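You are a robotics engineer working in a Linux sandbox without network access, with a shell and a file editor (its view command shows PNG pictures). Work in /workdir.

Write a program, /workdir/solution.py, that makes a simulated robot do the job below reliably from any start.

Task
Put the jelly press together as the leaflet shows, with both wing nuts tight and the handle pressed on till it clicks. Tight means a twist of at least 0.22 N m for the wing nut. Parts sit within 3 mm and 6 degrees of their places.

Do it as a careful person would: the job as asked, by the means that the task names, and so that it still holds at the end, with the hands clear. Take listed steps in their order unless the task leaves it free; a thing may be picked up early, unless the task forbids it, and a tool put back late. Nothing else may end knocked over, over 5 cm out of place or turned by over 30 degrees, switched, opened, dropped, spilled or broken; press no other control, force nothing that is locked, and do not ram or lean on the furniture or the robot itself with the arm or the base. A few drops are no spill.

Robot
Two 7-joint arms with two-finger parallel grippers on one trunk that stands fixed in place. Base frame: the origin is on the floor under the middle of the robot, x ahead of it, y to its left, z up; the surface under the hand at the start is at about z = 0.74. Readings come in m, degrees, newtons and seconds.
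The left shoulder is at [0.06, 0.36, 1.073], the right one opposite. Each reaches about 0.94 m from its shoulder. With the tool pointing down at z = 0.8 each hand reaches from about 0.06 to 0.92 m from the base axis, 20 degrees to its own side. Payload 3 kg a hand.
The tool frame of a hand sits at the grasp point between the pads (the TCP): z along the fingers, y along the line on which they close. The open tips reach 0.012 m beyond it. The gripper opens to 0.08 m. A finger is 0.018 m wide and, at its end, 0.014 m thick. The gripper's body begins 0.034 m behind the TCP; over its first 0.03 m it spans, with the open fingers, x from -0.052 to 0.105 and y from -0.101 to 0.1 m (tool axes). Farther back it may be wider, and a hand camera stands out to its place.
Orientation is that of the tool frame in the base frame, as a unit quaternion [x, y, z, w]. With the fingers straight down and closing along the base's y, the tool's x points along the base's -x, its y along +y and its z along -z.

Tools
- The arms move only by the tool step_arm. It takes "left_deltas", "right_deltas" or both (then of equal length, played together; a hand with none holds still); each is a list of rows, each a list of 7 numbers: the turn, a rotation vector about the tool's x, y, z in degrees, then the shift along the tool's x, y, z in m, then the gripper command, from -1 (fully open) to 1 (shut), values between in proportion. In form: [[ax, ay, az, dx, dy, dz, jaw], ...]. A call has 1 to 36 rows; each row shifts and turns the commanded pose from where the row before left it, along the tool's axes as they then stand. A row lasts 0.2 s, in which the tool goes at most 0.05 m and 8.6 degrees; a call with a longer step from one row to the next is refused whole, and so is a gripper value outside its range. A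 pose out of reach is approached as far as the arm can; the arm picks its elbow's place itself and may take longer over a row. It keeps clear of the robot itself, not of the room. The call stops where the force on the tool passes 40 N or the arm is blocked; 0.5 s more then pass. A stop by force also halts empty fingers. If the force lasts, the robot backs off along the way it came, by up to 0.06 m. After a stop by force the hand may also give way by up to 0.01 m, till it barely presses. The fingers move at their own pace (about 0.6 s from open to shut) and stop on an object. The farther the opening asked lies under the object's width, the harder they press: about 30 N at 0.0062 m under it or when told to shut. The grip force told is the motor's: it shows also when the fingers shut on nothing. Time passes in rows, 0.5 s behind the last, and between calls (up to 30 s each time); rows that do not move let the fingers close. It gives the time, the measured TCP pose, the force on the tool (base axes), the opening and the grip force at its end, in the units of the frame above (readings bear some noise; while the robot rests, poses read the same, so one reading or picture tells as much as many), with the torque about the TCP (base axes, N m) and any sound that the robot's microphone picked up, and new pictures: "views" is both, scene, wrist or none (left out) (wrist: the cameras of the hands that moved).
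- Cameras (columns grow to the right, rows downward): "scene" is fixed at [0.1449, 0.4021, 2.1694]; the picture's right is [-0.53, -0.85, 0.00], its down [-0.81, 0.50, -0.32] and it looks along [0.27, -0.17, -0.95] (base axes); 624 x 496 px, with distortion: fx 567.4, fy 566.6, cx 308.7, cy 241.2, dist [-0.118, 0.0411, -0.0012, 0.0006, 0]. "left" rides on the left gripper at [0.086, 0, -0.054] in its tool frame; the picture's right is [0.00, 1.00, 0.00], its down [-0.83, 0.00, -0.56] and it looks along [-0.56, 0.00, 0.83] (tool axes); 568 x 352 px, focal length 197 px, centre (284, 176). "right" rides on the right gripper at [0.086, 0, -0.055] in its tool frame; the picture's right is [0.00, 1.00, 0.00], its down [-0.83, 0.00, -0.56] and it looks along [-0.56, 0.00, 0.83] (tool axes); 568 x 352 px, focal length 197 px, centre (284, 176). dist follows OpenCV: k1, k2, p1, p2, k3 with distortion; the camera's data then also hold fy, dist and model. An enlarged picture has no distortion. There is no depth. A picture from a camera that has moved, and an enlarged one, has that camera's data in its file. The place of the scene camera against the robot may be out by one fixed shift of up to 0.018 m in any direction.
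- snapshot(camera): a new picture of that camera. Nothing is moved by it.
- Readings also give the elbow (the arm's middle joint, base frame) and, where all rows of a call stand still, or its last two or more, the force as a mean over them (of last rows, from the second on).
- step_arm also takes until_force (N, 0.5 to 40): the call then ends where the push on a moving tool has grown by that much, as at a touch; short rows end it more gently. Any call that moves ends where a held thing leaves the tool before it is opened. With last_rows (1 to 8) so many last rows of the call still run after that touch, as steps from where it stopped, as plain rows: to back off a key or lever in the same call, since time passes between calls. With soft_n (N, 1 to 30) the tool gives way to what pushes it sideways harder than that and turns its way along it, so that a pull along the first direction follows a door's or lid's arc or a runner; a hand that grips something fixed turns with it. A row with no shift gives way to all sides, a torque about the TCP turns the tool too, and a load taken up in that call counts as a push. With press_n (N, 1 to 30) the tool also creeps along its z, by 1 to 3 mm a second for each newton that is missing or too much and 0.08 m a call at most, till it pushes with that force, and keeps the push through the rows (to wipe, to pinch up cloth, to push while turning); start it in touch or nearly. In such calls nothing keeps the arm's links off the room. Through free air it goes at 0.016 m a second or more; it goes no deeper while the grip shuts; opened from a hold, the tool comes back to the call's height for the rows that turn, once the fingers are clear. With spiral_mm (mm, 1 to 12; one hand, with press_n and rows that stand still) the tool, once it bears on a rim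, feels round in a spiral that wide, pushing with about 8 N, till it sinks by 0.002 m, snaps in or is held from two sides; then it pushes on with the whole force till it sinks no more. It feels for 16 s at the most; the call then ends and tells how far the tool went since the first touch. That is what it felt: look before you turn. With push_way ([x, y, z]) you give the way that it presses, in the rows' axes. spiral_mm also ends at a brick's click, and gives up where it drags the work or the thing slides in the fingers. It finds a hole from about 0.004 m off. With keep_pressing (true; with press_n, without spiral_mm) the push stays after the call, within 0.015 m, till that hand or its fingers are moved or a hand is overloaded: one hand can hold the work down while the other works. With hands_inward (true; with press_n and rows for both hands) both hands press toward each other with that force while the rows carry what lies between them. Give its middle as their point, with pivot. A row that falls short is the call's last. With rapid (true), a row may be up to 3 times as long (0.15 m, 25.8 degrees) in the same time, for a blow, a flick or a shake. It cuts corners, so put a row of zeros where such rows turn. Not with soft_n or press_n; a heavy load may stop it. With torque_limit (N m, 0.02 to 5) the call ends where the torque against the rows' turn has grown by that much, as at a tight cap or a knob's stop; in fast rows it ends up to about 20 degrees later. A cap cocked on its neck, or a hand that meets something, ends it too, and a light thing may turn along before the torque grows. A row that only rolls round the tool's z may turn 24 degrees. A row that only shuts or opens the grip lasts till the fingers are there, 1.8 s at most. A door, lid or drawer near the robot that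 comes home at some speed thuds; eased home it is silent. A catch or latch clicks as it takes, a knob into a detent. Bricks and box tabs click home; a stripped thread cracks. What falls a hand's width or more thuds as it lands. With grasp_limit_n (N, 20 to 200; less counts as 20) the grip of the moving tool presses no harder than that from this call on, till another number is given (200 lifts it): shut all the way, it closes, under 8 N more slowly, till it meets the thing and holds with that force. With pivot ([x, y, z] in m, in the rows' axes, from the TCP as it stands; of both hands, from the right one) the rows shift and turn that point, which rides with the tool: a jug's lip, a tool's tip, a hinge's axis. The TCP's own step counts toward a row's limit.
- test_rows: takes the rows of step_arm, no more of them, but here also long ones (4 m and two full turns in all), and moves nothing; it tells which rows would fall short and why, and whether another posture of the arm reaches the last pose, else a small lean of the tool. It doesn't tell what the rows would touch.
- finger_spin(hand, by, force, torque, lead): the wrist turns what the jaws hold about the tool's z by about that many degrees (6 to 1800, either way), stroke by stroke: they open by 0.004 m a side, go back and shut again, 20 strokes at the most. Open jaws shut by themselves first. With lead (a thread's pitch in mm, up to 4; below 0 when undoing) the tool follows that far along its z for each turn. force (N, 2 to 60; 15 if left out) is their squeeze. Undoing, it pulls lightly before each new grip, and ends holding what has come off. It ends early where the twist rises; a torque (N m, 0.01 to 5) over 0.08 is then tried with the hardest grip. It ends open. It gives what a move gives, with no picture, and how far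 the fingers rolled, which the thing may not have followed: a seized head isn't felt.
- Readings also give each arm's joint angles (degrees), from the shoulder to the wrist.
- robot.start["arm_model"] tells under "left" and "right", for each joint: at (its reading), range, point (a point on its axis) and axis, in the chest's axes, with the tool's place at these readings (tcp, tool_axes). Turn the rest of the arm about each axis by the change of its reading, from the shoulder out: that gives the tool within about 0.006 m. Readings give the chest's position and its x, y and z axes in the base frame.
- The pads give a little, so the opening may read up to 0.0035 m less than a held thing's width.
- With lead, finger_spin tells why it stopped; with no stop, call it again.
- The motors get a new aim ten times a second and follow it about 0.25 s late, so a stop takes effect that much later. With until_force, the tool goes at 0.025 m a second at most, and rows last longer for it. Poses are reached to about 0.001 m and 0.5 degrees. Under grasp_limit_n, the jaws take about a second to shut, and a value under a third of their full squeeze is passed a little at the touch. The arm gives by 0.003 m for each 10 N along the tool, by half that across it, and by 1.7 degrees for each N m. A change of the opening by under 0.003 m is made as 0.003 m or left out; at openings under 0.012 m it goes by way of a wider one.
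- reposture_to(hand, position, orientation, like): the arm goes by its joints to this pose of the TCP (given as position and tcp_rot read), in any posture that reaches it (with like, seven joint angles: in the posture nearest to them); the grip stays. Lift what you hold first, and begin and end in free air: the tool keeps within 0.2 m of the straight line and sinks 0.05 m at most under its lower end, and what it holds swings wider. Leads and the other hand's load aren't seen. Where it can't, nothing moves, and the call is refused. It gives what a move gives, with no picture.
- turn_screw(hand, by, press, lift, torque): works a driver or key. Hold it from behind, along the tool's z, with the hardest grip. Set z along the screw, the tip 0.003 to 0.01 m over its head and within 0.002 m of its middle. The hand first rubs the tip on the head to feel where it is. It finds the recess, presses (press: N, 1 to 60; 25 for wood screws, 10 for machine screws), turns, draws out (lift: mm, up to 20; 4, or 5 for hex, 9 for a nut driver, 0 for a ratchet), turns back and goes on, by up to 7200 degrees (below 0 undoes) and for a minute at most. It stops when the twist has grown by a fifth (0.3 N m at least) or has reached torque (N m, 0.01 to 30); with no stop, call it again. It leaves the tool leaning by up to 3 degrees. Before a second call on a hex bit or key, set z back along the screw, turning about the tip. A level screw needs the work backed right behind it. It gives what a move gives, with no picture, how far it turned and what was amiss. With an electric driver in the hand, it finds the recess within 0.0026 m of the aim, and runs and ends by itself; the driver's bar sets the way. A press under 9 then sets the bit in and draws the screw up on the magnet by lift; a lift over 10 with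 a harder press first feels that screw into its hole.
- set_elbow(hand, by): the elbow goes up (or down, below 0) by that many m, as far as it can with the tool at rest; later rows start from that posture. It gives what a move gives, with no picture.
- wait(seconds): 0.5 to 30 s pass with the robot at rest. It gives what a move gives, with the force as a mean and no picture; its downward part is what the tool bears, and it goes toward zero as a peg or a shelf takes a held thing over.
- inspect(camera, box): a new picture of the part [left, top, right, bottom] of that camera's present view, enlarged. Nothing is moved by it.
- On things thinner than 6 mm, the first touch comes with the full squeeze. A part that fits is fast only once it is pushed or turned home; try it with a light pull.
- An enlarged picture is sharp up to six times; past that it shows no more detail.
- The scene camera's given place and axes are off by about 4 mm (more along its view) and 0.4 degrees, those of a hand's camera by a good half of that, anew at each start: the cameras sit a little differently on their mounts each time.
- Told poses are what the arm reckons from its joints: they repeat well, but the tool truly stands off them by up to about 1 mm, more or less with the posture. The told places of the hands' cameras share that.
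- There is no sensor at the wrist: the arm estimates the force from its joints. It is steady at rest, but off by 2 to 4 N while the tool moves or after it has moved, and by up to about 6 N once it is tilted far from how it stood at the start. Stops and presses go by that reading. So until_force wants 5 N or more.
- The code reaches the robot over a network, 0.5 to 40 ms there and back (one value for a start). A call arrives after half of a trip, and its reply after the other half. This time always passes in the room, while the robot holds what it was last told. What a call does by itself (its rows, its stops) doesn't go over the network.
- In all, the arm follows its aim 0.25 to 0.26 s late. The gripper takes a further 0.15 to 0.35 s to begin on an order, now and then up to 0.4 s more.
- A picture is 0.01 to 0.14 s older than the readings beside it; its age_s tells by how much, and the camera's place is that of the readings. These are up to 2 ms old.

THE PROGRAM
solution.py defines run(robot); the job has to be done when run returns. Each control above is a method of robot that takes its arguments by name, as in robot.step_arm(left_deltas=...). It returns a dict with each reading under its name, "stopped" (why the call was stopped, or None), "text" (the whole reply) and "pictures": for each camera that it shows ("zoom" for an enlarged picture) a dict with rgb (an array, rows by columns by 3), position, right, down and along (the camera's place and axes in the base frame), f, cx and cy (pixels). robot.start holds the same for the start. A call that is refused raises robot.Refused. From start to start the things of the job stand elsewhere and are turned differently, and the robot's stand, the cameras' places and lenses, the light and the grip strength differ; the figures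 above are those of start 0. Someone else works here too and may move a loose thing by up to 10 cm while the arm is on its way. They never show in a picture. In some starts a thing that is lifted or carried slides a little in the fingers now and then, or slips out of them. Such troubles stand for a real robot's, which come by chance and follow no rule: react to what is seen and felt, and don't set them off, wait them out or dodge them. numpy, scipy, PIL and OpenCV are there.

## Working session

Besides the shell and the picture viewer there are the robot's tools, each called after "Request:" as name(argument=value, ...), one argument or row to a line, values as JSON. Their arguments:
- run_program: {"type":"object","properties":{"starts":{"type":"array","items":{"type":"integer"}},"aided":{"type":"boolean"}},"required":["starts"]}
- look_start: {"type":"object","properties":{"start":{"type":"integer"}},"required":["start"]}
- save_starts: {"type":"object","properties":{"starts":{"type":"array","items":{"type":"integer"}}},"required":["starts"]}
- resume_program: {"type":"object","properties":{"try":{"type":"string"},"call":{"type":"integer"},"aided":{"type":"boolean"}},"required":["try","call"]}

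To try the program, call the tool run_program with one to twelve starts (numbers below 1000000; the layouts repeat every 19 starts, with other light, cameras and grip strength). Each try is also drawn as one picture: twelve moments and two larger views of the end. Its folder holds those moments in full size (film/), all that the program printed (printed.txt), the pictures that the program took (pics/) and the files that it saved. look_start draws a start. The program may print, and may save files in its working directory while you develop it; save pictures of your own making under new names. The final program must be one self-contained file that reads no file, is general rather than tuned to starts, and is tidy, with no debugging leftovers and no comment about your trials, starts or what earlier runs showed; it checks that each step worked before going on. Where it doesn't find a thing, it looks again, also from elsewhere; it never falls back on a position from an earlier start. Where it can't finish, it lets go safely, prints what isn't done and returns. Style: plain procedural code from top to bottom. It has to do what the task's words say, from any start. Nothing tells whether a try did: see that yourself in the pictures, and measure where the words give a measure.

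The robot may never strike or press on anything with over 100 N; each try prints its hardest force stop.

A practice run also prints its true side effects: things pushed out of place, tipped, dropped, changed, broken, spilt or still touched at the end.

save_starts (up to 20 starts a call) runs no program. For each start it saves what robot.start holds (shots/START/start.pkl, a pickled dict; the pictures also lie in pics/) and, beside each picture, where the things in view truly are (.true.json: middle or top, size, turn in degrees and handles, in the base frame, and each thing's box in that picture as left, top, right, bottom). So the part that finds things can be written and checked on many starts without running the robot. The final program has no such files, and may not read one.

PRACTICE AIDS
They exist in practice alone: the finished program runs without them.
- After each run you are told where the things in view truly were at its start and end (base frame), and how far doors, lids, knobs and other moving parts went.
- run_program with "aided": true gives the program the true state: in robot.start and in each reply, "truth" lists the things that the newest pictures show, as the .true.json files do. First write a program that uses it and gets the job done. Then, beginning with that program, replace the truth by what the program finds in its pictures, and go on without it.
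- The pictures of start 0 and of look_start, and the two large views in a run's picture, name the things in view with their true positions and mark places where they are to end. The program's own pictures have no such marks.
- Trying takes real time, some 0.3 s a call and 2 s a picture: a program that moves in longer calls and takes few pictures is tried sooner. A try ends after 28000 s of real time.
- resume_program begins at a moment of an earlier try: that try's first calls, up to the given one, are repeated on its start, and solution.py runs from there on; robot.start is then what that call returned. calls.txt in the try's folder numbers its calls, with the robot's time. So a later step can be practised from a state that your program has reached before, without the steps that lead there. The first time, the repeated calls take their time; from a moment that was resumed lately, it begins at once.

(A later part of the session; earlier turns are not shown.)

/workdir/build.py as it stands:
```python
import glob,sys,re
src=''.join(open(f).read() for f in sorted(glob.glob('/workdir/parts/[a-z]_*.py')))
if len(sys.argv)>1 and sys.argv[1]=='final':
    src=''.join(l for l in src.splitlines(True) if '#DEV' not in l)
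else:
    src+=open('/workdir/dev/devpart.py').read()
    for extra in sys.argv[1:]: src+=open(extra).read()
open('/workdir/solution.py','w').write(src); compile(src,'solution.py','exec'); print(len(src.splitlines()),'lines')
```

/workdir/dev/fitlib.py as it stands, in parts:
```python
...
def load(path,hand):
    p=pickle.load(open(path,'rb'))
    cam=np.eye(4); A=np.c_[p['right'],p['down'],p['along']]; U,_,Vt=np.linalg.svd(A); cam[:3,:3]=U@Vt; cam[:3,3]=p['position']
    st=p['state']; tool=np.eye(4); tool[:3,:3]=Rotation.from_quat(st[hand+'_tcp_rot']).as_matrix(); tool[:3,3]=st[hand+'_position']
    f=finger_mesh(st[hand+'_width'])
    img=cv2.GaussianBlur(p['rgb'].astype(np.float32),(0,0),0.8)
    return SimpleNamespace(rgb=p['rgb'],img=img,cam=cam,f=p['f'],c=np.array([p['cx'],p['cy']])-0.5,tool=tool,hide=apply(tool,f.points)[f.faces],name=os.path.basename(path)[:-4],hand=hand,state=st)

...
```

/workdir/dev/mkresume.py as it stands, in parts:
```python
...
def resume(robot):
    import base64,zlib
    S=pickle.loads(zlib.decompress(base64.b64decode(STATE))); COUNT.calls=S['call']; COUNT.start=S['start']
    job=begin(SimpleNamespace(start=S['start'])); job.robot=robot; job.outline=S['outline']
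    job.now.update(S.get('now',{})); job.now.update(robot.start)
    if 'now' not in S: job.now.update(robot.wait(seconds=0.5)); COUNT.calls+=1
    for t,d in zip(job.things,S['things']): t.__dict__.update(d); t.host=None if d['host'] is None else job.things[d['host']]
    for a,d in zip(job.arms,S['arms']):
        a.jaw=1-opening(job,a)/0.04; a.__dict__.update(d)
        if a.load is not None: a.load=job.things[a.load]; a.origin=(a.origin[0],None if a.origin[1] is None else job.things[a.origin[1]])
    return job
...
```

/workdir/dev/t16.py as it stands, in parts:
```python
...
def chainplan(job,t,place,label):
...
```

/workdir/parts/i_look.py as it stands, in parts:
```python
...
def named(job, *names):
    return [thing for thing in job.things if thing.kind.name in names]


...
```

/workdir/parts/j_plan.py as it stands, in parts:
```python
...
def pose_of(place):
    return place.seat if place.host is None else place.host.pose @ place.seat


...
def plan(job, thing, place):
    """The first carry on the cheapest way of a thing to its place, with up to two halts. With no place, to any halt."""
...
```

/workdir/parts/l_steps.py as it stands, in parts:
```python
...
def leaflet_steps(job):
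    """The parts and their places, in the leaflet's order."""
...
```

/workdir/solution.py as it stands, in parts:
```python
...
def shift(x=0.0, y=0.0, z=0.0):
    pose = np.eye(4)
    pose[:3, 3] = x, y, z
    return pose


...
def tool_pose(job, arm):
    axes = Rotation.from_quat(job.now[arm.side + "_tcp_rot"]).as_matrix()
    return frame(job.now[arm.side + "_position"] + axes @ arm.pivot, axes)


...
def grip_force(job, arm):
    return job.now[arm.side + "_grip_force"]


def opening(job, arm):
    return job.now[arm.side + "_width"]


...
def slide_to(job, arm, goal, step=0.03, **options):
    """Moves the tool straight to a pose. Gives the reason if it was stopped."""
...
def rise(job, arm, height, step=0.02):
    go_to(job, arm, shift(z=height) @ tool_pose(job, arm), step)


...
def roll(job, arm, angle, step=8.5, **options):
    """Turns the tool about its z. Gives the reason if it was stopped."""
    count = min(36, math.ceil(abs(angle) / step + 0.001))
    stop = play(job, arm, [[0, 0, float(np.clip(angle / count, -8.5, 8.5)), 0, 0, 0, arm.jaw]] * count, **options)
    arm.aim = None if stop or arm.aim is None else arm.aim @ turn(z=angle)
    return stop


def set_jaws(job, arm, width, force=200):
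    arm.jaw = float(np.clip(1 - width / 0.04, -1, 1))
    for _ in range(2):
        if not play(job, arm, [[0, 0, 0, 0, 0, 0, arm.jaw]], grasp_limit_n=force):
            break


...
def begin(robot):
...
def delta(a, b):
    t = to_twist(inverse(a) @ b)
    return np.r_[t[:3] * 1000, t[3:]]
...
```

```bash
cd /workdir && sed -i "s/job=begin(SimpleNamespace(start=S\['start'\]))/job=begin(SimpleNamespace(start=S['start'],Refused=robot.Refused))/" dev/mkresume.py && cat > dev/names.py <<'E'
import symtable,builtins,sys,ast
src=open('/workdir/solution.py').read()
top=symtable.symtable(src,'s','exec'); defined={s.get_name() for s in top.get_symbols() if s.is_assigned() or s.is_imported() or s.is_namespace()}
used=set()
def walk(t):
    for s in t.get_symbols():
        if s.is_referenced() and (s.is_global() or t is top):
            used.add(s.get_name())
            if s.get_name() not in defined and not hasattr(builtins,s.get_name()): print('undefined',s.get_name(),'in',t.get_name(),t.get_lineno())
    for c in t.get_children(): walk(c)
walk(top); print('unused',defined-used)
E
python dev/names.py
cat > dev/x_smoke.py <<'E'
def run(robot):
    job = begin(robot)
    arm = job.arms[0]
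    rise(job, arm, 0.1)
    for pv in ((0,0,0),(0.002,-0.001,0)):
        arm.pivot=np.array(pv,float); arm.aim=None
        a=tool_pose(job,arm)
        roll(job, arm, 90, torque_limit=0.7); print('roll',delta(a,tool_pose(job,arm)), job.now['stopped'], job.now['clock'])
        roll(job, arm, -90); print('back',delta(a,tool_pose(job,arm)), job.now['stopped'], job.now['clock'])
        slide_to(job, arm, shift(z=-0.01)@a, 0.005, until_force=8); print('slide',delta(a,tool_pose(job,arm)), job.now['stopped'], job.now['clock'])
        for w,f in ((0.054,200),(0.026,20),(0.054,200),(0,20),(0.08,200),(0,20),(0.08,200),(0,200),(0.08,200)):
            set_jaws(job,arm,w,f); print(w,f,opening(job,arm),grip_force(job,arm),job.now['stopped'],job.now['clock'],delta(a,tool_pose(job,arm)).round(1))
E
python build.py dev/x_smoke.py
```

```text
unused {'run'}
1779 lines
```

Request:
run_program(
  starts=[0],
  aided=true,
)

```text
start 0: the program ran to its end; ended at 46 s after 25 calls; force stops 0; side effects: none; picture: runs/033_start0/film.png
truly, at the start (base frame, m): press base middle [0.729, 0.16, 0.852], turned -89.0 degrees; juice cup middle [0.495, 0.428, 0.763], turned 120.0 degrees; juice pan middle [0.759, 0.42, 0.752], turned -174.0 degrees; oak stave middle [0.475, -0.057, 0.794], turned 2.0 degrees; oak stave middle [0.478, -0.119, 0.794], turned 2.0 degrees; oak stave middle [0.48, -0.181, 0.794], turned 2.0 degrees; oak stave middle [0.482, -0.243, 0.794], turned 2.0 degrees; oak stave middle [0.535, -0.055, 0.794], turned 2.0 degrees; oak stave middle [0.538, -0.117, 0.794], turned 2.0 degrees; oak stave middle [0.54, -0.179, 0.794], turned 2.0 degrees; oak stave middle [0.542, -0.241, 0.794], turned 2.0 degrees; basket hoop middle [0.72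, -0.066, 0.748], turned -105.0 degrees; press ram middle [0.511, 0.549, 0.788], turned 83.0 degrees; cross beam middle [0.7, -0.316, 0.793], turned -41.0 degrees; wing nut middle [0.859, 0.561, 0.749], turned -10.0 degrees; wing nut middle [0.667, -0.177, 0.749], turned 37.0 degrees
truly, at the end (base frame, m): press base middle [0.729, 0.16, 0.852], turned -89.0 degrees; juice cup middle [0.495, 0.428, 0.763], turned 120.0 degrees; juice pan middle [0.759, 0.42, 0.752], turned -174.0 degrees; oak stave middle [0.475, -0.057, 0.794], turned 2.0 degrees; oak stave middle [0.478, -0.119, 0.794], turned 2.0 degrees; oak stave middle [0.48, -0.181, 0.794], turned 2.0 degrees; oak stave middle [0.482, -0.243, 0.794], turned 2.0 degrees; oak stave middle [0.535, -0.055, 0.794], turned 2.0 degrees; oak stave middle [0.538, -0.117, 0.794], turned 2.0 degrees; oak stave middle [0.54, -0.179, 0.794], turned 2.0 degrees; oak stave middle [0.542, -0.241, 0.794], turned 2.0 degrees; basket hoop middle [0.72, -0.066, 0.748], turned -105.0 degrees; press ram middle [0.511, 0.549, 0.788], turned 83.0 degrees; cross beam middle [0.7, -0.316, 0.793], turned -41.0 degrees; wing nut middle [0.859, 0.561, 0.749], turned -10.0 degrees; wing nut middle [0.667, -0.177, 0.749], turned 37.0 degrees
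roll [-0.7985986   0.7013972   0.1014014   0.21744966  0.16436037 90.04758282] None 4.5
back [-2.00199800e-01 -9.97996004e-02  9.98002004e-02  1.14591483e-01
  1.14591483e-04 -2.29182965e-01] None 7.2
slide [-3.00218200e-01 -1.18199564e-01  9.39978180e+00  1.14591406e-01
 -1.14591406e-04 -1.29210234e-18] None 8.2
0.054 200 0.054 0.0 None 9.3 [-0.3 -0.1  9.4  0.1 -0.   0.1]
0.026 20 0.026 0.0 None 10.8 [-0.3 -0.1  9.4  0.1 -0.   0.1]
0.054 200 0.054 0.0 None 11.9 [-0.3 -0.1  9.4  0.1 -0.   0.1]
0 20 0.0 23.2 None 14.4 [-0.3 -0.1  9.4  0.1 -0.  -0. ]
0.08 200 0.08 0.1 None 15.8 [-0.3 -0.1  9.4  0.1 -0.   0.1]
0 20 0.0 0.1 None 19.1 [-0.3 -0.1  9.4  0.1 -0.   0.1]
0.08 200 0.08 0.1 None 20.4 [-0.3 -0.1  9.4  0.1 -0.   0.1]
0 200 0.0 22.9 None 22.1 [-0.3 -0.1  9.4  0.1 -0.   0.1]
0.08 200 0.0798 0.0 None 23.5 [-0.3 -0.1  9.4  0.1 -0.   0.1]
roll [-0.41857575  0.60206144  0.59146566 -0.38186951  0.128139   90.25673027] None 26.2
back [-3.94808863e-06  4.96015976e-01  1.00598794e+00 -3.43772844e-01
  6.87545687e-04 -1.14590948e-01] None 28.9
slide [-0.10040522 -0.59559525  9.00201798  0.11436158 -0.11481994  0.11459076] None 29.9
0.054 200 0.0538 0.1 None 31.0 [-0.1 -0.6  8.9  0.1 -0.1  0.1]
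0.026 20 0.0258 0.0 None 32.7 [-0.2 -0.6  9.8  0.1 -0.1  0.1]
0.054 200 0.0538 0.1 None 33.8 [-0.1 -0.6  9.8  0.1 -0.1  0.1]
0 20 0.0004 0.0 None 36.4 [-0.1 -0.6  9.8  0.1 -0.1  0.1]
0.08 200 0.08 0.0 None 38.1 [-0.2 -0.6  9.8  0.1 -0.1  0.1]
0 20 0.0 0.0 None 41.8 [-0.1 -0.6  9.8  0.1 -0.1  0.1]
0.08 200 0.0798 0.1 None 43.1 [-0.1 -0.6  9.8  0.1 -0.1  0.1]
0 200 0.0 23.7 None 44.7 [-0.1 -0.6  9.8  0.1 -0.1  0.1]
0.08 200 0.08 0.0 None 46.0 [-0.1 -0.6  9.8  0.1 -0.1  0.1]
```

```bash
cd /workdir/dev && cat > t25.py <<'E'
from t16 import *
import sys
for s in map(int,sys.argv[1:]):
    job=layout(s)
    for k,(name,place) in enumerate(leaflet_steps(job)):
        loose=[t for t in named(job,name) if t.host is not place.host]
        if name=='stave' and k not in (2,9): t=loose[0]
        else:
            t=min(loose[:3],key=lambda t:plan(job,t,place).cost) if len(loose)>1 else loose[0]
            chainplan(job,t,place,f'L{s}')
        t.host,t.seat=place.host,place.seat; t.pose=pose_of(place)
    sys.stdout.flush()
E
(OMP_NUM_THREADS=1 PYTHONPATH=. timeout 560 python t25.py 0 1 2 3 4 5 6 7 8 9 > ../tmp/o1.txt 2>&1 &
OMP_NUM_THREADS=1 PYTHONPATH=. timeout 560 python t25.py 10 11 12 13 14 15 16 17 18 > ../tmp/o2.txt 2>&1; wait); cat ../tmp/o1.txt ../tmp/o2.txt | awk '/^==/{if(l)print l; l=$2" "$3":"; next} /cost/{l=l" "$2"/"$3"/"$4; next} {l=l" !!"$0} END{print l}' | awk '{n=NF-2; split($3,a,"/"); if(n>1||a[1]>7||$0~/!!/)print}'
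```

```text
 !!Traceback (most recent call last): !!  File "/workdir/dev/t25.py", line 1, in <module> !!    from t16 import * !!  File "/workdir/dev/t16.py", line 1, in <module> !!    from lib import * !!  File "/workdir/dev/lib.py", line 2, in <module> !!    for f in sorted(glob.glob('/workdir/parts/[a-z]_*.py')): exec(compile(open(f).read(),f,'exec')) !!                                                             ~~~~^^^^^^^^^^^^^^^^^^^^^^^^^^^^^^^^^^ !!  File "/workdir/parts/a_head.py", line 7, in <module> !!    import cv2 !!ModuleNotFoundError: No module named 'cv2' !!Traceback (most recent call last): !!  File "/workdir/dev/t25.py", line 1, in <module> !!    from t16 import * !!  File "/workdir/dev/t16.py", line 1, in <module> !!    from lib import * !!  File "/workdir/dev/lib.py", line 2, in <module> !!    for f in sorted(glob.glob('/workdir/parts/[a-z]_*.py')): exec(compile(open(f).read(),f,'exec')) !!                                                             ~~~~^^^^^^^^^^^^^^^^^^^^^^^^^^^^^^^^^^ !!  File "/workdir/parts/a_head.py", line 7, in <module> !!    import cv2 !!ModuleNotFoundError: No module named 'cv2'
```

```bash
cd /workdir/dev && echo $PYTHONPATH; (OMP_NUM_THREADS=1 timeout 560 python t25.py 0 1 2 3 4 5 6 7 8 9 > ../tmp/o1.txt 2>&1 &
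OMP_NUM_THREADS=1 timeout 560 python t25.py 10 11 12 13 14 15 16 17 18 > ../tmp/o2.txt 2>&1; wait); cat ../tmp/o1.txt ../tmp/o2.txt | awk '/^==/{if(l)print l; l=$2" "$3":"; next} /cost/{l=l" "$2"/"$3"/"$4; next} {l=l" !!"$0} END{print l}' | awk '{n=NF-2; split($3,a,"/"); if(n>1||a[1]>7||$0~/!!/)print}'
```

```text
L0 nut: 8.4/right/w42 1.3/left/w42
L0 nut: 30.3/left/w16 14.1/left/w42 2.0/left/w42
L0 handle: 15.1/right/w13 1.0/left/w28 !!Traceback (most recent call last): !!  File "/workdir/dev/t25.py", line 4, in <module> !!    job=layout(s) !!  File "/workdir/dev/lib.py", line 70, in layout !!    job.outline,P=pickle.load(open(f'/workdir/tmp/lay{s}.pkl','rb')) !!                              ~~~~^^^^^^^^^^^^^^^^^^^^^^^^^^^^^^^^^ !!FileNotFoundError: [Errno 2] No such file or directory: '/workdir/tmp/lay1.pkl' !!Traceback (most recent call last): !!  File "/workdir/dev/t25.py", line 4, in <module> !!    job=layout(s) !!  File "/workdir/dev/lib.py", line 70, in layout !!    job.outline,P=pickle.load(open(f'/workdir/tmp/lay{s}.pkl','rb')) !!                              ~~~~^^^^^^^^^^^^^^^^^^^^^^^^^^^^^^^^^ !!FileNotFoundError: [Errno 2] No such file or directory: '/workdir/tmp/lay10.pkl'
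```

```bash
cd /workdir && ls tmp/lay*; ls runs | tr '\n' ' '; df -h /workdir | tail -1; du -sh runs
```

```text
tmp/lay0.pkl
tmp/lay12.pkl
tmp/lay14.pkl
tmp/lay16.pkl
tmp/lay17.pkl
tmp/lay2.pkl
tmp/lay4.pkl
tmp/lay6.pkl
tmp/lay9.pkl
002_start1 003_start0 004_start0 005_start0 006_start0 007_start4 008_start13 009_start0 010_start4 011_start4 012_start0 013_start12 013_start14 013_start16 013_start17 013_start2 013_start4 013_start6 013_start9 014_start16 014_start2 015_start16 016_start17 017_start16 017_start2 018_start16 019_start16 020_start16 021_start16 022_start16 023_start16 024_start16 025_start16 026_start16 027_start16 028_start1 028_start3 028_start5 028_start7 029_start0 029_start10 029_start11 029_start13 029_start14 029_start15 029_start17 029_start18 029_start3 029_start4 029_start6 029_start8 030_start17 031_start13 032_start13 033_start0 /dev/vda        252G  5.8G   76G   8% /
4.0G	runs
```

```bash
cd /workdir/dev && python - <<'E'
import pickle,glob,os,re
for r in sorted(glob.glob('/workdir/runs/02[89]_start*')):
    s=int(re.findall(r'start(\d+)',r)[0])
    if os.path.exists(f'/workdir/tmp/lay{s}.pkl'): continue
    S=pickle.load(open(sorted(glob.glob(r+'/c0*.pkl'))[0],'rb'))
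    pickle.dump((S['outline'],[(t['pose'],t['found']) for t in S['things']]),open(f'/workdir/tmp/lay{s}.pkl','wb')); print(s,sum(t['found'] for t in S['things']))
E
(OMP_NUM_THREADS=1 timeout 560 python t25.py 1 2 3 4 5 6 7 8 9 > ../tmp/o1.txt 2>&1 &
OMP_NUM_THREADS=1 timeout 560 python t25.py 10 11 12 13 14 15 16 17 18 > ../tmp/o2.txt 2>&1; wait); cat ../tmp/o1.txt ../tmp/o2.txt | awk '/^==/{if(l)print l; l=$2" "$3":"; next} /cost/{l=l" "$2"/"$3"/"$4; next} {l=l" !!"$0} END{print l}' | awk '{n=NF-2; split($3,a,"/"); if(n>1||a[1]>7||$0~/!!/)print}'
```

```text
1 20
3 20
5 20
7 20
10 20
11 20
13 20
15 20
18 20
8 20
L1 nut: 13.7/left/w42 1.8/left/w42
L1 nut: 13.3/right/w42 0.8/right/w42
L2 nut: 15.1/right/w42 0.8/left/w42
L2 nut: 23.7/left/w42 13.3/left/w42 1.1/left/w42
L3 nut: 15.4/left/w42 1.2/right/w42
L3 nut: 39.6/right/w16 13.0/left/w42 0.9/right/w42
L4 beam: 22.3/right/w16 7.4/right/w28
L4 nut: 14.3/left/w42 1.0/right/w42
L4 nut: 22.0/right/w42 13.0/right/w42 0.8/right/w42
L5 nut: 20.1/right/w42 0.7/left/w42
L5 nut: 20.9/left/w42 0.9/right/w42
L6 beam: 13.5/right/w9 0.9/right/w9
L6 nut: 22.4/left/w42 2.1/left/w42
L6 nut: 22.9/right/w42 13.3/right/w42 1.5/right/w42
L6 handle: 17.3/right/w13 1.2/right/w28
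L7 beam: 21.3/right/w13 7.4/right/w28
L7 nut: 17.2/left/w42 1.0/left/w42
L7 nut: 21.5/right/w42 0.6/left/w42
L7 handle: 12.4/left/w13 0.8/left/w28
L8 beam: 20.9/right/w28 0.9/right/w9
L8 nut: 16.4/left/w42 2.3/left/w42
L8 nut: 24.7/right/w42 13.8/right/w42 1.8/right/w42
L9 pan: 9.7/left/w26
L9 nut: 13.8/left/w42 1.5/left/w42
L9 nut: 16.9/left/w42 1.7/right/w42
L9 handle: 13.9/right/w28 1.1/right/w28
L10 beam: 7.7/right/w28
L10 nut: 15.8/right/w42 1.3/right/w42
L10 nut: 23.5/right/w42 13.8/left/w42 1.0/right/w42
L11 beam: 23.7/right/w16 8.3/right/w28
L11 nut: 15.2/right/w42 2.8/right/w42
L11 nut: 17.2/left/w42 1.2/right/w42
L11 handle: 15.1/right/w13 1.2/right/w28
L12 nut: 14.7/right/w42 0.9/left/w42
L12 nut: 15.4/right/w42 0.9/left/w42
L13 nut: 15.2/left/w42 0.9/left/w42
L13 nut: 19.7/left/w42 1.1/left/w42
L14 nut: 14.2/right/w42 1.1/left/w42
L14 nut: 23.0/left/w42 13.2/right/w42 1.1/left/w42
L15 nut: 15.2/right/w42 1.3/right/w42
L15 nut: 21.8/right/w42 1.4/right/w42
L16 nut: 15.3/left/w42 1.1/right/w42
L16 nut: 18.5/right/w42 0.9/right/w42
L17 beam: 8.6/right/w28
L17 nut: 13.3/left/w42 1.2/right/w42
L17 nut: 20.5/right/w18 1.0/right/w42
L18 nut: 14.9/left/w42 1.2/right/w42
L18 nut: 20.4/right/w42 1.7/right/w42
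L18 handle: 17.6/left/w13 1.0/left/w28
```

```bash
cd /workdir && python build.py && rm -rf tmp/parts_034 && cp -r parts tmp/parts_034
```

```text
1767 lines
```

Request:
run_program(
  starts=[1,2,5,7,9,12,16,0,3,8,13,17],
  aided=true,
)

```text
start 1: the program ran to its end; ended at 1103 s after 607 calls; force stops 0; side effects: none; picture: runs/034_start1/film.png
truly, at the start (base frame, m): press base middle [0.652, 0.0, 0.852], turned -90.0 degrees; juice cup middle [0.481, 0.051, 0.763], turned 46.0 degrees; juice pan middle [0.717, 0.27, 0.752], turned 155.0 degrees; oak stave middle [0.488, -0.168, 0.794], turned -2.0 degrees; oak stave middle [0.486, -0.23, 0.794], turned -2.0 degrees; oak stave middle [0.484, -0.292, 0.794], turned -2.0 degrees; oak stave middle [0.481, -0.354, 0.794], turned -2.0 degrees; oak stave middle [0.548, -0.17, 0.794], turned -2.0 degrees; oak stave middle [0.546, -0.232, 0.794], turned -2.0 degrees; oak stave middle [0.543, -0.294, 0.794], turned -2.0 degrees; oak stave middle [0.541, -0.356, 0.794], turned -2.0 degrees; basket hoop middle [0.679, -0.209, 0.748], turned -85.0 degrees; press ram middle [0.546, 0.275, 0.788], turned -159.0 degrees; cross beam middle [0.747, -0.475, 0.781], turned -169.0 degrees; wing nut middle [0.73, 0.462, 0.749], turned 149.0 degrees; wing nut middle [0.752, -0.329, 0.749], turned -134.0 degrees
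truly, at the end (base frame, m): press base middle [0.653, -0.001, 0.852], turned -89.0 degrees; juice cup middle [0.571, -0.002, 0.774], turned 44.0 degrees; juice pan middle [0.676, -0.001, 0.816], turned -89.0 degrees; oak stave middle [0.689, 0.046, 0.856], turned -89.0 degrees; oak stave middle [0.722, 0.033, 0.856], turned 46.0 degrees; oak stave middle [0.736, 0.0, 0.856], turned 1.0 degrees; oak stave middle [0.642, -0.002, 0.856], turned 1.0 degrees; oak stave middle [0.723, -0.033, 0.856], turned -44.0 degrees; oak stave middle [0.69, -0.048, 0.856], turned 91.0 degrees; oak stave middle [0.656, 0.032, 0.856], turned -44.0 degrees; oak stave middle [0.657, -0.035, 0.856], turned -134.0 degrees; basket hoop middle [0.689, -0.001, 0.892], turned -44.0 degrees; press ram middle [0.689, 0.0, 0.868], turned 171.0 degrees; cross beam middle [0.69, 0.0, 0.961], turned -89.0 degrees; wing nut middle [0.687, 0.094, 0.965], turned -65.0 degrees; wing nut middle [0.691, -0.096, 0.965], turned -6.0 degrees
The press is put together.

start 2: the program ran to its end; ended at 1145 s after 632 calls; force stops 0; side effects: none; picture: runs/034_start2/film.png
truly, at the start (base frame, m): press base middle [0.604, 0.183, 0.852], turned 1.0 degrees; juice cup middle [0.422, 0.246, 0.763], turned -16.0 degrees; juice pan middle [0.542, 0.465, 0.752], turned -13.0 degrees; oak stave middle [0.37, -0.036, 0.794], turned 11.0 degrees; oak stave middle [0.382, -0.097, 0.794], turned 11.0 degrees; oak stave middle [0.394, -0.157, 0.794], turned 11.0 degrees; oak stave middle [0.405, -0.218, 0.794], turned 11.0 degrees; oak stave middle [0.429, -0.024, 0.794], turned 11.0 degrees; oak stave middle [0.441, -0.085, 0.794], turned 11.0 degrees; oak stave middle [0.452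, -0.146, 0.794], turned 11.0 degrees; oak stave middle [0.464, -0.207, 0.794], turned 11.0 degrees; basket hoop middle [0.574, -0.111, 0.748], turned -98.0 degrees; press ram middle [0.384, 0.449, 0.788], turned -7.0 degrees; cross beam middle [0.73, -0.219, 0.781], turned 96.0 degrees; wing nut middle [0.712, 0.407, 0.749], turned -29.0 degrees; wing nut middle [0.344, -0.317, 0.749], turned 120.0 degrees
truly, at the end (base frame, m): press base middle [0.604, 0.183, 0.852], turned 1.0 degrees; juice cup middle [0.605, 0.102, 0.774], turned 43.0 degrees; juice pan middle [0.604, 0.206, 0.816], turned 1.0 degrees; oak stave middle [0.571, 0.186, 0.856], turned 46.0 degrees; oak stave middle [0.637, 0.253, 0.856], turned 46.0 degrees; oak stave middle [0.603, 0.266, 0.857], turned 91.0 degrees; oak stave middle [0.605, 0.173, 0.856], turned 91.0 degrees; oak stave middle [0.637, 0.187, 0.856], turned 136.0 degrees; oak stave middle [0.57, 0.252, 0.856], turned -44.0 degrees; oak stave middle [0.557, 0.219, 0.856], turned 1.0 degrees; oak stave middle [0.651, 0.22, 0.856], turned -180.0 degrees; basket hoop middle [0.603, 0.22, 0.892], turned -44.0 degrees; press ram middle [0.605, 0.219, 0.868], turned -41.0 degrees; cross beam middle [0.604, 0.219, 0.961], turned 1.0 degrees; wing nut middle [0.699, 0.22, 0.965], turned -51.0 degrees; wing nut middle [0.509, 0.218, 0.965], turned -81.0 degrees
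Looking again: the nut isn't between the fingers.
The press is put together.

start 5: the program ran to its end; ended at 1271 s after 685 calls; force stops 0; side effects: none; picture: runs/034_start5/film.png
truly, at the start (base frame, m): press base middle [0.562, 0.144, 0.852], turned -84.0 degrees; juice cup middle [0.761, 0.242, 0.763], turned 160.0 degrees; juice pan middle [0.685, 0.434, 0.752], turned -88.0 degrees; oak stave middle [0.469, -0.051, 0.794], turned 0.0 degrees; oak stave middle [0.47, -0.113, 0.794], turned 0.0 degrees; oak stave middle [0.47, -0.175, 0.794], turned 0.0 degrees; oak stave middle [0.47, -0.237, 0.794], turned 0.0 degrees; oak stave middle [0.529, -0.051, 0.794], turned 0.0 degrees; oak stave middle [0.53, -0.113, 0.794], turned 0.0 degrees; oak stave middle [0.53, -0.175, 0.794], turned 0.0 degrees; oak stave middle [0.53, -0.237, 0.794], turned 0.0 degrees; basket hoop middle [0.64, -0.108, 0.748], turned 173.0 degrees; press ram middle [0.432, 0.354, 0.788], turned -91.0 degrees; cross beam middle [0.518, -0.35, 0.781], turned -177.0 degrees; wing nut middle [0.836, 0.558, 0.749], turned 24.0 degrees; wing nut middle [0.772, -0.024, 0.749], turned 143.0 degrees
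truly, at the end (base frame, m): press base middle [0.561, 0.145, 0.852], turned -83.0 degrees; juice cup middle [0.481, 0.135, 0.774], turned 153.0 degrees; juice pan middle [0.583, 0.148, 0.816], turned -83.0 degrees; oak stave middle [0.56, 0.179, 0.856], turned 142.0 degrees; oak stave middle [0.634, 0.121, 0.856], turned 142.0 degrees; oak stave middle [0.591, 0.197, 0.856], turned -83.0 degrees; oak stave middle [0.55, 0.144, 0.856], turned 7.0 degrees; oak stave middle [0.568, 0.113, 0.856], turned 52.0 degrees; oak stave middle [0.625, 0.187, 0.856], turned 52.0 degrees; oak stave middle [0.644, 0.156, 0.856], turned 7.0 degrees; oak stave middle [0.603, 0.103, 0.856], turned 98.0 degrees; basket hoop middle [0.597, 0.15, 0.892], turned 142.0 degrees; press ram middle [0.597, 0.151, 0.868], turned -177.0 degrees; cross beam middle [0.598, 0.15, 0.961], turned 97.0 degrees; wing nut middle [0.609, 0.055, 0.965], turned -85.0 degrees; wing nut middle [0.586, 0.244, 0.965], turned -63.0 degrees
Looking again: the ram isn't between the fingers.
The press is put together.

start 7: the program ran to its end; ended at 1156 s after 637 calls; force stops 0; side effects: none; picture: runs/034_start7/film.png
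truly, at the start (base frame, m): press base middle [0.53, 0.136, 0.852], turned 86.0 degrees; juice cup middle [0.455, 0.327, 0.763], turned 155.0 degrees; juice pan middle [0.662, 0.428, 0.752], turned -67.0 degrees; oak stave middle [0.443, -0.057, 0.794], turned 0.0 degrees; oak stave middle [0.443, -0.119, 0.794], turned 0.0 degrees; oak stave middle [0.443, -0.181, 0.794], turned 0.0 degrees; oak stave middle [0.443, -0.243, 0.794], turned 0.0 degrees; oak stave middle [0.503, -0.057, 0.794], turned 0.0 degrees; oak stave middle [0.503, -0.119, 0.794], turned 0.0 degrees; oak stave middle [0.503, -0.181, 0.794], turned 0.0 degrees; oak stave middle [0.503, -0.243, 0.794], turned 0.0 degrees; basket hoop middle [0.62, -0.074, 0.748], turned -79.0 degrees; press ram middle [0.697, 0.601, 0.788], turned 89.0 degrees; cross beam middle [0.655, -0.186, 0.781], turned -1.0 degrees; wing nut middle [0.422, 0.466, 0.749], turned -113.0 degrees; wing nut middle [0.687, -0.342, 0.749], turned 178.0 degrees
truly, at the end (base frame, m): press base middle [0.53, 0.136, 0.852], turned 86.0 degrees; juice cup middle [0.611, 0.131, 0.774], turned 78.0 degrees; juice pan middle [0.507, 0.137, 0.816], turned 86.0 degrees; oak stave middle [0.524, 0.103, 0.856], turned 131.0 degrees; oak stave middle [0.463, 0.174, 0.856], turned 131.0 degrees; oak stave middle [0.497, 0.185, 0.856], turned -94.0 degrees; oak stave middle [0.54, 0.135, 0.856], turned -4.0 degrees; oak stave middle [0.447, 0.142, 0.856], turned -4.0 degrees; oak stave middle [0.458, 0.107, 0.856], turned 41.0 degrees; oak stave middle [0.529, 0.169, 0.856], turned 41.0 degrees; oak stave middle [0.49, 0.092, 0.856], turned 86.0 degrees; basket hoop middle [0.493, 0.139, 0.892], turned -139.0 degrees; press ram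 middle [0.494, 0.138, 0.868], turned 42.0 degrees; cross beam middle [0.493, 0.138, 0.961], turned -94.0 degrees; wing nut middle [0.487, 0.043, 0.965], turned 166.0 degrees; wing nut middle [0.499, 0.233, 0.965], turned -85.0 degrees
The press is put together.

start 9: the program ran to its end; ended at 1284 s after 713 calls; force stops 0; side effects: none; picture: runs/034_start9/film.png
truly, at the start (base frame, m): press base middle [0.593, 0.11, 0.852], turned -90.0 degrees; juice cup middle [0.544, 0.458, 0.763], turned -93.0 degrees; juice pan middle [0.641, 0.322, 0.752], turned -89.0 degrees; oak stave middle [0.471, -0.135, 0.794], turned -10.0 degrees; oak stave middle [0.461, -0.196, 0.794], turned -10.0 degrees; oak stave middle [0.45, -0.257, 0.794], turned -10.0 degrees; oak stave middle [0.44, -0.318, 0.794], turned -10.0 degrees; oak stave middle [0.53, -0.145, 0.794], turned -10.0 degrees; oak stave middle [0.52, -0.206, 0.794], turned -10.0 degrees; oak stave middle [0.509, -0.267, 0.794], turned -10.0 degrees; oak stave middle [0.499, -0.328, 0.794], turned -10.0 degrees; basket hoop middle [0.65, -0.121, 0.748], turned 165.0 degrees; press ram middle [0.48, 0.347, 0.788], turned 121.0 degrees; cross beam middle [0.738, -0.43, 0.786], turned -130.0 degrees; wing nut middle [0.627, 0.459, 0.749], turned 164.0 degrees; wing nut middle [0.67, -0.238, 0.749], turned -114.0 degrees
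truly, at the end (base frame, m): press base middle [0.593, 0.11, 0.852], turned -90.0 degrees; juice cup middle [0.512, 0.109, 0.774], turned -140.0 degrees; juice pan middle [0.617, 0.11, 0.816], turned -90.0 degrees; oak stave middle [0.631, 0.157, 0.856], turned -90.0 degrees; oak stave middle [0.664, 0.143, 0.856], turned 45.0 degrees; oak stave middle [0.598, 0.143, 0.856], turned 135.0 degrees; oak stave middle [0.678, 0.11, 0.856], turned 0.0 degrees; oak stave middle [0.664, 0.076, 0.856], turned -45.0 degrees; oak stave middle [0.631, 0.063, 0.856], turned 89.0 degrees; oak stave middle [0.597, 0.077, 0.856], turned -136.0 degrees; oak stave middle [0.584, 0.11, 0.856], turned 0.0 degrees; basket hoop middle [0.631, 0.11, 0.892], turned 134.0 degrees; press ram middle [0.632, 0.109, 0.868], turned 64.0 degrees; cross beam middle [0.63, 0.109, 0.961], turned -90.0 degrees; wing nut middle [0.63, 0.205, 0.965], turned 104.0 degrees; wing nut middle [0.63, 0.015, 0.965], turned 178.0 degrees
Looking again: the seat of the pan is hidden.
Looking again: the nut isn't between the fingers.
The press is put together.

start 12: the program ran to its end; ended at 1174 s after 651 calls; force stops 0; side effects: none; picture: runs/034_start12/film.png
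truly, at the start (base frame, m): press base middle [0.593, 0.152, 0.852], turned -175.0 degrees; juice cup middle [0.398, 0.105, 0.763], turned -114.0 degrees; juice pan middle [0.548, 0.408, 0.752], turned 84.0 degrees; oak stave middle [0.325, -0.065, 0.794], turned 6.0 degrees; oak stave middle [0.331, -0.127, 0.794], turned 6.0 degrees; oak stave middle [0.338, -0.188, 0.794], turned 6.0 degrees; oak stave middle [0.345, -0.25, 0.794], turned 6.0 degrees; oak stave middle [0.384, -0.059, 0.794], turned 6.0 degrees; oak stave middle [0.391, -0.12, 0.794], turned 6.0 degrees; oak stave middle [0.398, -0.182, 0.794], turned 6.0 degrees; oak stave middle [0.405, -0.244, 0.794], turned 6.0 degrees; basket hoop middle [0.528, -0.143, 0.748], turned -108.0 degrees; press ram middle [0.627, 0.598, 0.788], turned 56.0 degrees; cross beam middle [0.658, -0.361, 0.782], turned 145.0 degrees; wing nut middle [0.385, 0.251, 0.749], turned 169.0 degrees; wing nut middle [0.318, 0.157, 0.749], turned -55.0 degrees
truly, at the end (base frame, m): press base middle [0.593, 0.152, 0.852], turned -175.0 degrees; juice cup middle [0.586, 0.233, 0.774], turned 70.0 degrees; juice pan middle [0.596, 0.13, 0.816], turned -175.0 degrees; oak stave middle [0.601, 0.069, 0.856], turned 95.0 degrees; oak stave middle [0.567, 0.08, 0.856], turned 50.0 degrees; oak stave middle [0.55, 0.112, 0.856], turned 5.0 degrees; oak stave middle [0.593, 0.163, 0.856], turned 95.0 degrees; oak stave middle [0.561, 0.147, 0.856], turned 140.0 degrees; oak stave middle [0.633, 0.086, 0.856], turned 140.0 degrees; oak stave middle [0.627, 0.152, 0.856], turned 50.0 degrees; oak stave middle [0.644, 0.12, 0.856], turned -175.0 degrees; basket hoop middle [0.597, 0.116, 0.892], turned -85.0 degrees; press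 ram middle [0.596, 0.115, 0.868], turned 1.0 degrees; cross beam middle [0.597, 0.115, 0.961], turned -175.0 degrees; wing nut middle [0.502, 0.108, 0.965], turned -74.0 degrees; wing nut middle [0.691, 0.124, 0.965], turned -57.0 degrees
Looking again: the nut isn't between the fingers.
The press is put together.

start 16: the program ran to its end; ended at 1279 s after 698 calls; force stops 0; side effects: none; picture: runs/034_start16/film.png
truly, at the start (base frame, m): press base middle [0.508, 0.035, 0.852], turned -69.0 degrees; juice cup middle [0.513, 0.35, 0.763], turned 99.0 degrees; juice pan middle [0.659, 0.289, 0.752], turned -90.0 degrees; oak stave middle [0.398, -0.185, 0.794], turned -5.0 degrees; oak stave middle [0.393, -0.247, 0.794], turned -5.0 degrees; oak stave middle [0.387, -0.309, 0.794], turned -5.0 degrees; oak stave middle [0.382, -0.371, 0.794], turned -5.0 degrees; oak stave middle [0.458, -0.191, 0.794], turned -5.0 degrees; oak stave middle [0.453, -0.253, 0.794], turned -5.0 degrees; oak stave middle [0.447, -0.314, 0.794], turned -5.0 degrees; oak stave middle [0.441, -0.376, 0.794], turned -5.0 degrees; basket hoop middle [0.596, -0.253, 0.748], turned -87.0 degrees; press ram middle [0.407, 0.265, 0.788], turned 175.0 degrees; cross beam middle [0.631, -0.464, 0.793], turned -27.0 degrees; wing nut middle [0.82, 0.452, 0.749], turned -99.0 degrees; wing nut middle [0.708, -0.097, 0.749], turned -19.0 degrees
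truly, at the end (base frame, m): press base middle [0.508, 0.035, 0.852], turned -69.0 degrees; juice cup middle [0.432, 0.007, 0.774], turned 109.0 degrees; juice pan middle [0.529, 0.044, 0.816], turned -69.0 degrees; oak stave middle [0.498, 0.068, 0.856], turned -24.0 degrees; oak stave middle [0.584, 0.029, 0.856], turned -25.0 degrees; oak stave middle [0.585, 0.065, 0.856], turned 20.0 degrees; oak stave middle [0.497, 0.032, 0.856], turned 21.0 degrees; oak stave middle [0.522, 0.006, 0.856], turned 66.0 degrees; oak stave middle [0.561, 0.091, 0.856], turned 65.0 degrees; oak stave middle [0.525, 0.092, 0.856], turned -70.0 degrees; oak stave middle [0.558, 0.004, 0.856], turned 111.0 degrees; basket hoop middle [0.541, 0.049, 0.892], turned -24.0 degrees; press ram middle [0.54, 0.05, 0.868], turned 160.0 degrees; cross beam middle [0.542, 0.049, 0.961], turned -69.0 degrees; wing nut middle [0.509, 0.137, 0.965], turned -80.0 degrees; wing nut middle [0.575, -0.041, 0.965], turned 175.0 degrees
Looking again: the left hand didn't get through.
Looking again: the cup slipped out of the fingers.
Looking again: the fingers don't get down to the pan.
Looking again: the stave slipped out of the fingers.
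Looking again: the right hand didn't get through.
Looking again: the nut slipped out of the fingers.
The press is put together.

start 0: the program ran to its end; ended at 1391 s after 779 calls; force stops 0; side effects: none; picture: runs/034_start0/film.png
truly, at the start (base frame, m): press base middle [0.729, 0.16, 0.852], turned -89.0 degrees; juice cup middle [0.495, 0.428, 0.763], turned 120.0 degrees; juice pan middle [0.759, 0.42, 0.752], turned -174.0 degrees; oak stave middle [0.475, -0.057, 0.794], turned 2.0 degrees; oak stave middle [0.478, -0.119, 0.794], turned 2.0 degrees; oak stave middle [0.48, -0.181, 0.794], turned 2.0 degrees; oak stave middle [0.482, -0.243, 0.794], turned 2.0 degrees; oak stave middle [0.535, -0.055, 0.794], turned 2.0 degrees; oak stave middle [0.538, -0.117, 0.794], turned 2.0 degrees; oak stave middle [0.54, -0.179, 0.794], turned 2.0 degrees; oak stave middle [0.542, -0.241, 0.794], turned 2.0 degrees; basket hoop middle [0.72, -0.066, 0.748], turned -105.0 degrees; press ram middle [0.511, 0.549, 0.788], turned 83.0 degrees; cross beam middle [0.7, -0.316, 0.793], turned -41.0 degrees; wing nut middle [0.859, 0.561, 0.749], turned -10.0 degrees; wing nut middle [0.667, -0.177, 0.749], turned 37.0 degrees
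truly, at the end (base frame, m): press base middle [0.729, 0.159, 0.852], turned -89.0 degrees; juice cup middle [0.648, 0.158, 0.774], turned 74.0 degrees; juice pan middle [0.752, 0.159, 0.816], turned -89.0 degrees; oak stave middle [0.731, 0.192, 0.856], turned 136.0 degrees; oak stave middle [0.799, 0.127, 0.856], turned 136.0 degrees; oak stave middle [0.766, 0.112, 0.856], turned 91.0 degrees; oak stave middle [0.764, 0.206, 0.856], turned 90.0 degrees; oak stave middle [0.733, 0.126, 0.857], turned 46.0 degrees; oak stave middle [0.798, 0.193, 0.856], turned 46.0 degrees; oak stave middle [0.812, 0.16, 0.856], turned 1.0 degrees; oak stave middle [0.718, 0.159, 0.856], turned 1.0 degrees; basket hoop middle [0.765, 0.159, 0.892], turned -89.0 degrees; press ram middle [0.764, 0.16, 0.868], turned 37.0 degrees; cross beam middle [0.766, 0.159, 0.961], turned -89.0 degrees; wing nut middle [0.764, 0.255, 0.965], turned -153.0 degrees; wing nut middle [0.767, 0.065, 0.965], turned 105.0 degrees
Looking again: the hoop slipped out of the fingers.
Looking again: the hoop slipped out of the fingers.
Looking again: the left hand didn't get through.
Looking again: the nut slipped out of the fingers.
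The press is put together.

start 3: the program ran to its end; ended at 437 s after 189 calls; force stops 0; side effects: none; picture: runs/034_start3/film.png
truly, at the start (base frame, m): press base middle [0.614, 0.0, 0.852], turned -92.0 degrees; juice cup middle [0.51, 0.267, 0.763], turned -128.0 degrees; juice pan middle [0.671, 0.234, 0.752], turned -90.0 degrees; oak stave middle [0.426, -0.218, 0.794], turned -1.0 degrees; oak stave middle [0.425, -0.28, 0.794], turned -1.0 degrees; oak stave middle [0.424, -0.342, 0.794], turned -1.0 degrees; oak stave middle [0.423, -0.404, 0.794], turned -1.0 degrees; oak stave middle [0.486, -0.219, 0.794], turned -1.0 degrees; oak stave middle [0.485, -0.281, 0.794], turned -1.0 degrees; oak stave middle [0.484, -0.343, 0.794], turned -1.0 degrees; oak stave middle [0.483, -0.405, 0.794], turned -1.0 degrees; basket hoop middle [0.64, -0.206, 0.748], turned -93.0 degrees; press ram middle [0.657, 0.432, 0.788], turned 97.0 degrees; cross beam middle [0.633, -0.488, 0.781], turned 9.0 degrees; wing nut middle [0.606, 0.504, 0.749], turned -1.0 degrees; wing nut middle [0.795, -0.061, 0.749], turned -95.0 degrees
truly, at the end (base frame, m): press base middle [0.614, 0.0, 0.852], turned -92.0 degrees; juice cup middle [0.51, 0.267, 0.763], turned -128.0 degrees; juice pan middle [0.671, 0.234, 0.752], turned -90.0 degrees; oak stave middle [0.426, -0.218, 0.794], turned -1.0 degrees; oak stave middle [0.425, -0.28, 0.794], turned -1.0 degrees; oak stave middle [0.424, -0.342, 0.794], turned -1.0 degrees; oak stave middle [0.423, -0.404, 0.794], turned -1.0 degrees; oak stave middle [0.486, -0.219, 0.794], turned -1.0 degrees; oak stave middle [0.485, -0.281, 0.794], turned -1.0 degrees; oak stave middle [0.484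, -0.343, 0.794], turned -1.0 degrees; oak stave middle [0.483, -0.405, 0.794], turned -1.0 degrees; basket hoop middle [0.64, -0.206, 0.748], turned -93.0 degrees; press ram middle [0.657, 0.432, 0.788], turned 97.0 degrees; cross beam middle [0.633, -0.488, 0.781], turned 9.0 degrees; wing nut middle [0.606, 0.504, 0.749], turned -1.0 degrees; wing nut middle [0.795, -0.061, 0.749], turned -95.0 degrees
Looking again: the cup isn't in sight.
Looking again: the cup isn't in sight.
Looking again: the cup isn't in sight.
Looking again: the cup isn't in sight.
Not done: cup, pan, stave, stave, stave, stave, stave, stave, stave, stave, hoop, ram, beam, nut, nut, handle

start 8: the program ran to its end; ended at 1245 s after 696 calls; force stops 0; side effects: none; picture: runs/034_start8/film.png
truly, at the start (base frame, m): press base middle [0.566, 0.077, 0.852], turned 104.0 degrees; juice cup middle [0.731, 0.298, 0.763], turned 170.0 degrees; juice pan middle [0.567, 0.337, 0.752], turned 176.0 degrees; oak stave middle [0.456, -0.193, 0.794], turned -1.0 degrees; oak stave middle [0.455, -0.255, 0.794], turned -1.0 degrees; oak stave middle [0.454, -0.317, 0.794], turned -1.0 degrees; oak stave middle [0.453, -0.379, 0.794], turned -1.0 degrees; oak stave middle [0.516, -0.194, 0.794], turned -1.0 degrees; oak stave middle [0.515, -0.256, 0.794], turned -1.0 degrees; oak stave middle [0.514, -0.318, 0.794], turned -1.0 degrees; oak stave middle [0.513, -0.38, 0.794], turned -1.0 degrees; basket hoop middle [0.676, -0.142, 0.748], turned -94.0 degrees; press ram middle [0.49, 0.515, 0.788], turned -15.0 degrees; cross beam middle [0.804, -0.434, 0.757], turned -161.0 degrees; wing nut middle [0.614, 0.54, 0.749], turned 7.0 degrees; wing nut middle [0.794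, -0.074, 0.749], turned -69.0 degrees
truly, at the end (base frame, m): press base middle [0.566, 0.077, 0.852], turned 104.0 degrees; juice cup middle [0.646, 0.097, 0.774], turned 172.0 degrees; juice pan middle [0.544, 0.072, 0.816], turned 104.0 degrees; oak stave middle [0.571, 0.044, 0.856], turned -31.0 degrees; oak stave middle [0.49, 0.093, 0.856], turned -31.0 degrees; oak stave middle [0.485, 0.058, 0.856], turned 14.0 degrees; oak stave middle [0.576, 0.08, 0.857], turned -166.0 degrees; oak stave middle [0.555, 0.109, 0.856], turned 59.0 degrees; oak stave middle [0.506, 0.029, 0.856], turned -121.0 degrees; oak stave middle [0.542, 0.023, 0.856], turned 104.0 degrees; oak stave middle [0.519, 0.115, 0.856], turned -76.0 degrees; basket hoop middle [0.531, 0.069, 0.892], turned 14.0 degrees; press ram middle [0.532, 0.068, 0.868], turned -75.0 degrees; cross beam middle [0.531, 0.068, 0.961], turned -76.0 degrees; wing nut middle [0.554, -0.024, 0.965], turned 72.0 degrees; wing nut middle [0.508, 0.16, 0.965], turned 78.0 degrees
Looking again: the nut isn't between the fingers.
The press is put together.

start 13: the program ran to its end; ended at 1068 s after 588 calls; force stops 0; side effects: none; picture: runs/034_start13/film.png
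truly, at the start (base frame, m): press base middle [0.59, 0.085, 0.852], turned -92.0 degrees; juice cup middle [0.4, 0.401, 0.763], turned -88.0 degrees; juice pan middle [0.566, 0.335, 0.752], turned 166.0 degrees; oak stave middle [0.337, -0.002, 0.794], turned -5.0 degrees; oak stave middle [0.332, -0.064, 0.794], turned -5.0 degrees; oak stave middle [0.326, -0.126, 0.794], turned -5.0 degrees; oak stave middle [0.321, -0.188, 0.794], turned -5.0 degrees; oak stave middle [0.397, -0.008, 0.794], turned -5.0 degrees; oak stave middle [0.391, -0.069, 0.794], turned -5.0 degrees; oak stave middle [0.386, -0.131, 0.794], turned -5.0 degrees; oak stave middle [0.381, -0.193, 0.794], turned -5.0 degrees; basket hoop middle [0.523, -0.115, 0.748], turned -90.0 degrees; cross beam middle [0.433, -0.405, 0.781], turned -178.0 degrees; wing nut middle [0.584, 0.589, 0.749], turned -15.0 degrees; wing nut middle [0.466, -0.214, 0.749], turned -108.0 degrees; press handle middle [0.67, -0.192, 0.754], turned -145.0 degrees
truly, at the end (base frame, m): press base middle [0.59, 0.084, 0.852], turned -91.0 degrees; juice cup middle [0.509, 0.086, 0.774], turned -120.0 degrees; juice pan middle [0.613, 0.084, 0.816], turned -91.0 degrees; oak stave middle [0.628, 0.131, 0.856], turned -91.0 degrees; oak stave middle [0.674, 0.083, 0.856], turned -1.0 degrees; oak stave middle [0.594, 0.118, 0.856], turned 134.0 degrees; oak stave middle [0.581, 0.085, 0.857], turned -1.0 degrees; oak stave middle [0.626, 0.037, 0.856], turned 89.0 degrees; oak stave middle [0.66, 0.05, 0.856], turned 134.0 degrees; oak stave middle [0.661, 0.117, 0.856], turned 44.0 degrees; oak stave middle [0.593, 0.051, 0.856], turned 44.0 degrees; basket hoop middle [0.627, 0.084, 0.892], turned -136.0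 degrees; press ram middle [0.628, 0.083, 0.868], turned -179.0 degrees; cross beam middle [0.627, 0.084, 0.961], turned -91.0 degrees; wing nut middle [0.629, 0.178, 0.965], turned 105.0 degrees; wing nut middle [0.624, -0.011, 0.965], turned -75.0 degrees
The press is put together.

start 17: the program ran to its end; ended at 1264 s after 686 calls; force stops 0; side effects: none; picture: runs/034_start17/film.png
truly, at the start (base frame, m): press base middle [0.513, 0.002, 0.852], turned -89.0 degrees; juice cup middle [0.357, 0.456, 0.763], turned -105.0 degrees; juice pan middle [0.566, 0.226, 0.752], turned -99.0 degrees; oak stave middle [0.31, -0.179, 0.794], turned 1.0 degrees; oak stave middle [0.311, -0.241, 0.794], turned 1.0 degrees; oak stave middle [0.313, -0.303, 0.794], turned 1.0 degrees; oak stave middle [0.314, -0.365, 0.794], turned 1.0 degrees; oak stave middle [0.37, -0.178, 0.794], turned 1.0 degrees; oak stave middle [0.371, -0.24, 0.794], turned 1.0 degrees; oak stave middle [0.373, -0.302, 0.794], turned 1.0 degrees; oak stave middle [0.374, -0.363, 0.794], turned 1.0 degrees; basket hoop middle [0.526, -0.246, 0.748], turned -59.0 degrees; press ram middle [0.57, 0.449, 0.788], turned -52.0 degrees; cross beam middle [0.732, -0.538, 0.757], turned -163.0 degrees; wing nut middle [0.396, 0.168, 0.749], turned 101.0 degrees; wing nut middle [0.703, -0.069, 0.749], turned 108.0 degrees
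truly, at the end (base frame, m): press base middle [0.513, 0.002, 0.852], turned -90.0 degrees; juice cup middle [0.432, 0.001, 0.774], turned 66.0 degrees; juice pan middle [0.536, 0.002, 0.816], turned -89.0 degrees; oak stave middle [0.516, 0.035, 0.856], turned 136.0 degrees; oak stave middle [0.597, 0.003, 0.856], turned 0.0 degrees; oak stave middle [0.549, 0.049, 0.856], turned -89.0 degrees; oak stave middle [0.503, 0.002, 0.856], turned 1.0 degrees; oak stave middle [0.517, -0.031, 0.856], turned 45.0 degrees; oak stave middle [0.583, 0.036, 0.856], turned 45.0 degrees; oak stave middle [0.583, -0.03, 0.856], turned 136.0 degrees; oak stave middle [0.55, -0.044, 0.856], turned 91.0 degrees; basket hoop middle [0.55, 0.002, 0.892], turned 1.0 degrees; press ram middle [0.55, 0.003, 0.868], turned -115.0 degrees; cross beam middle [0.55, 0.002, 0.961], turned 90.0 degrees; wing nut middle [0.549, 0.097, 0.965], turned -33.0 degrees; wing nut middle [0.551, -0.093, 0.965], turned -130.0 degrees
The press is put together.
```

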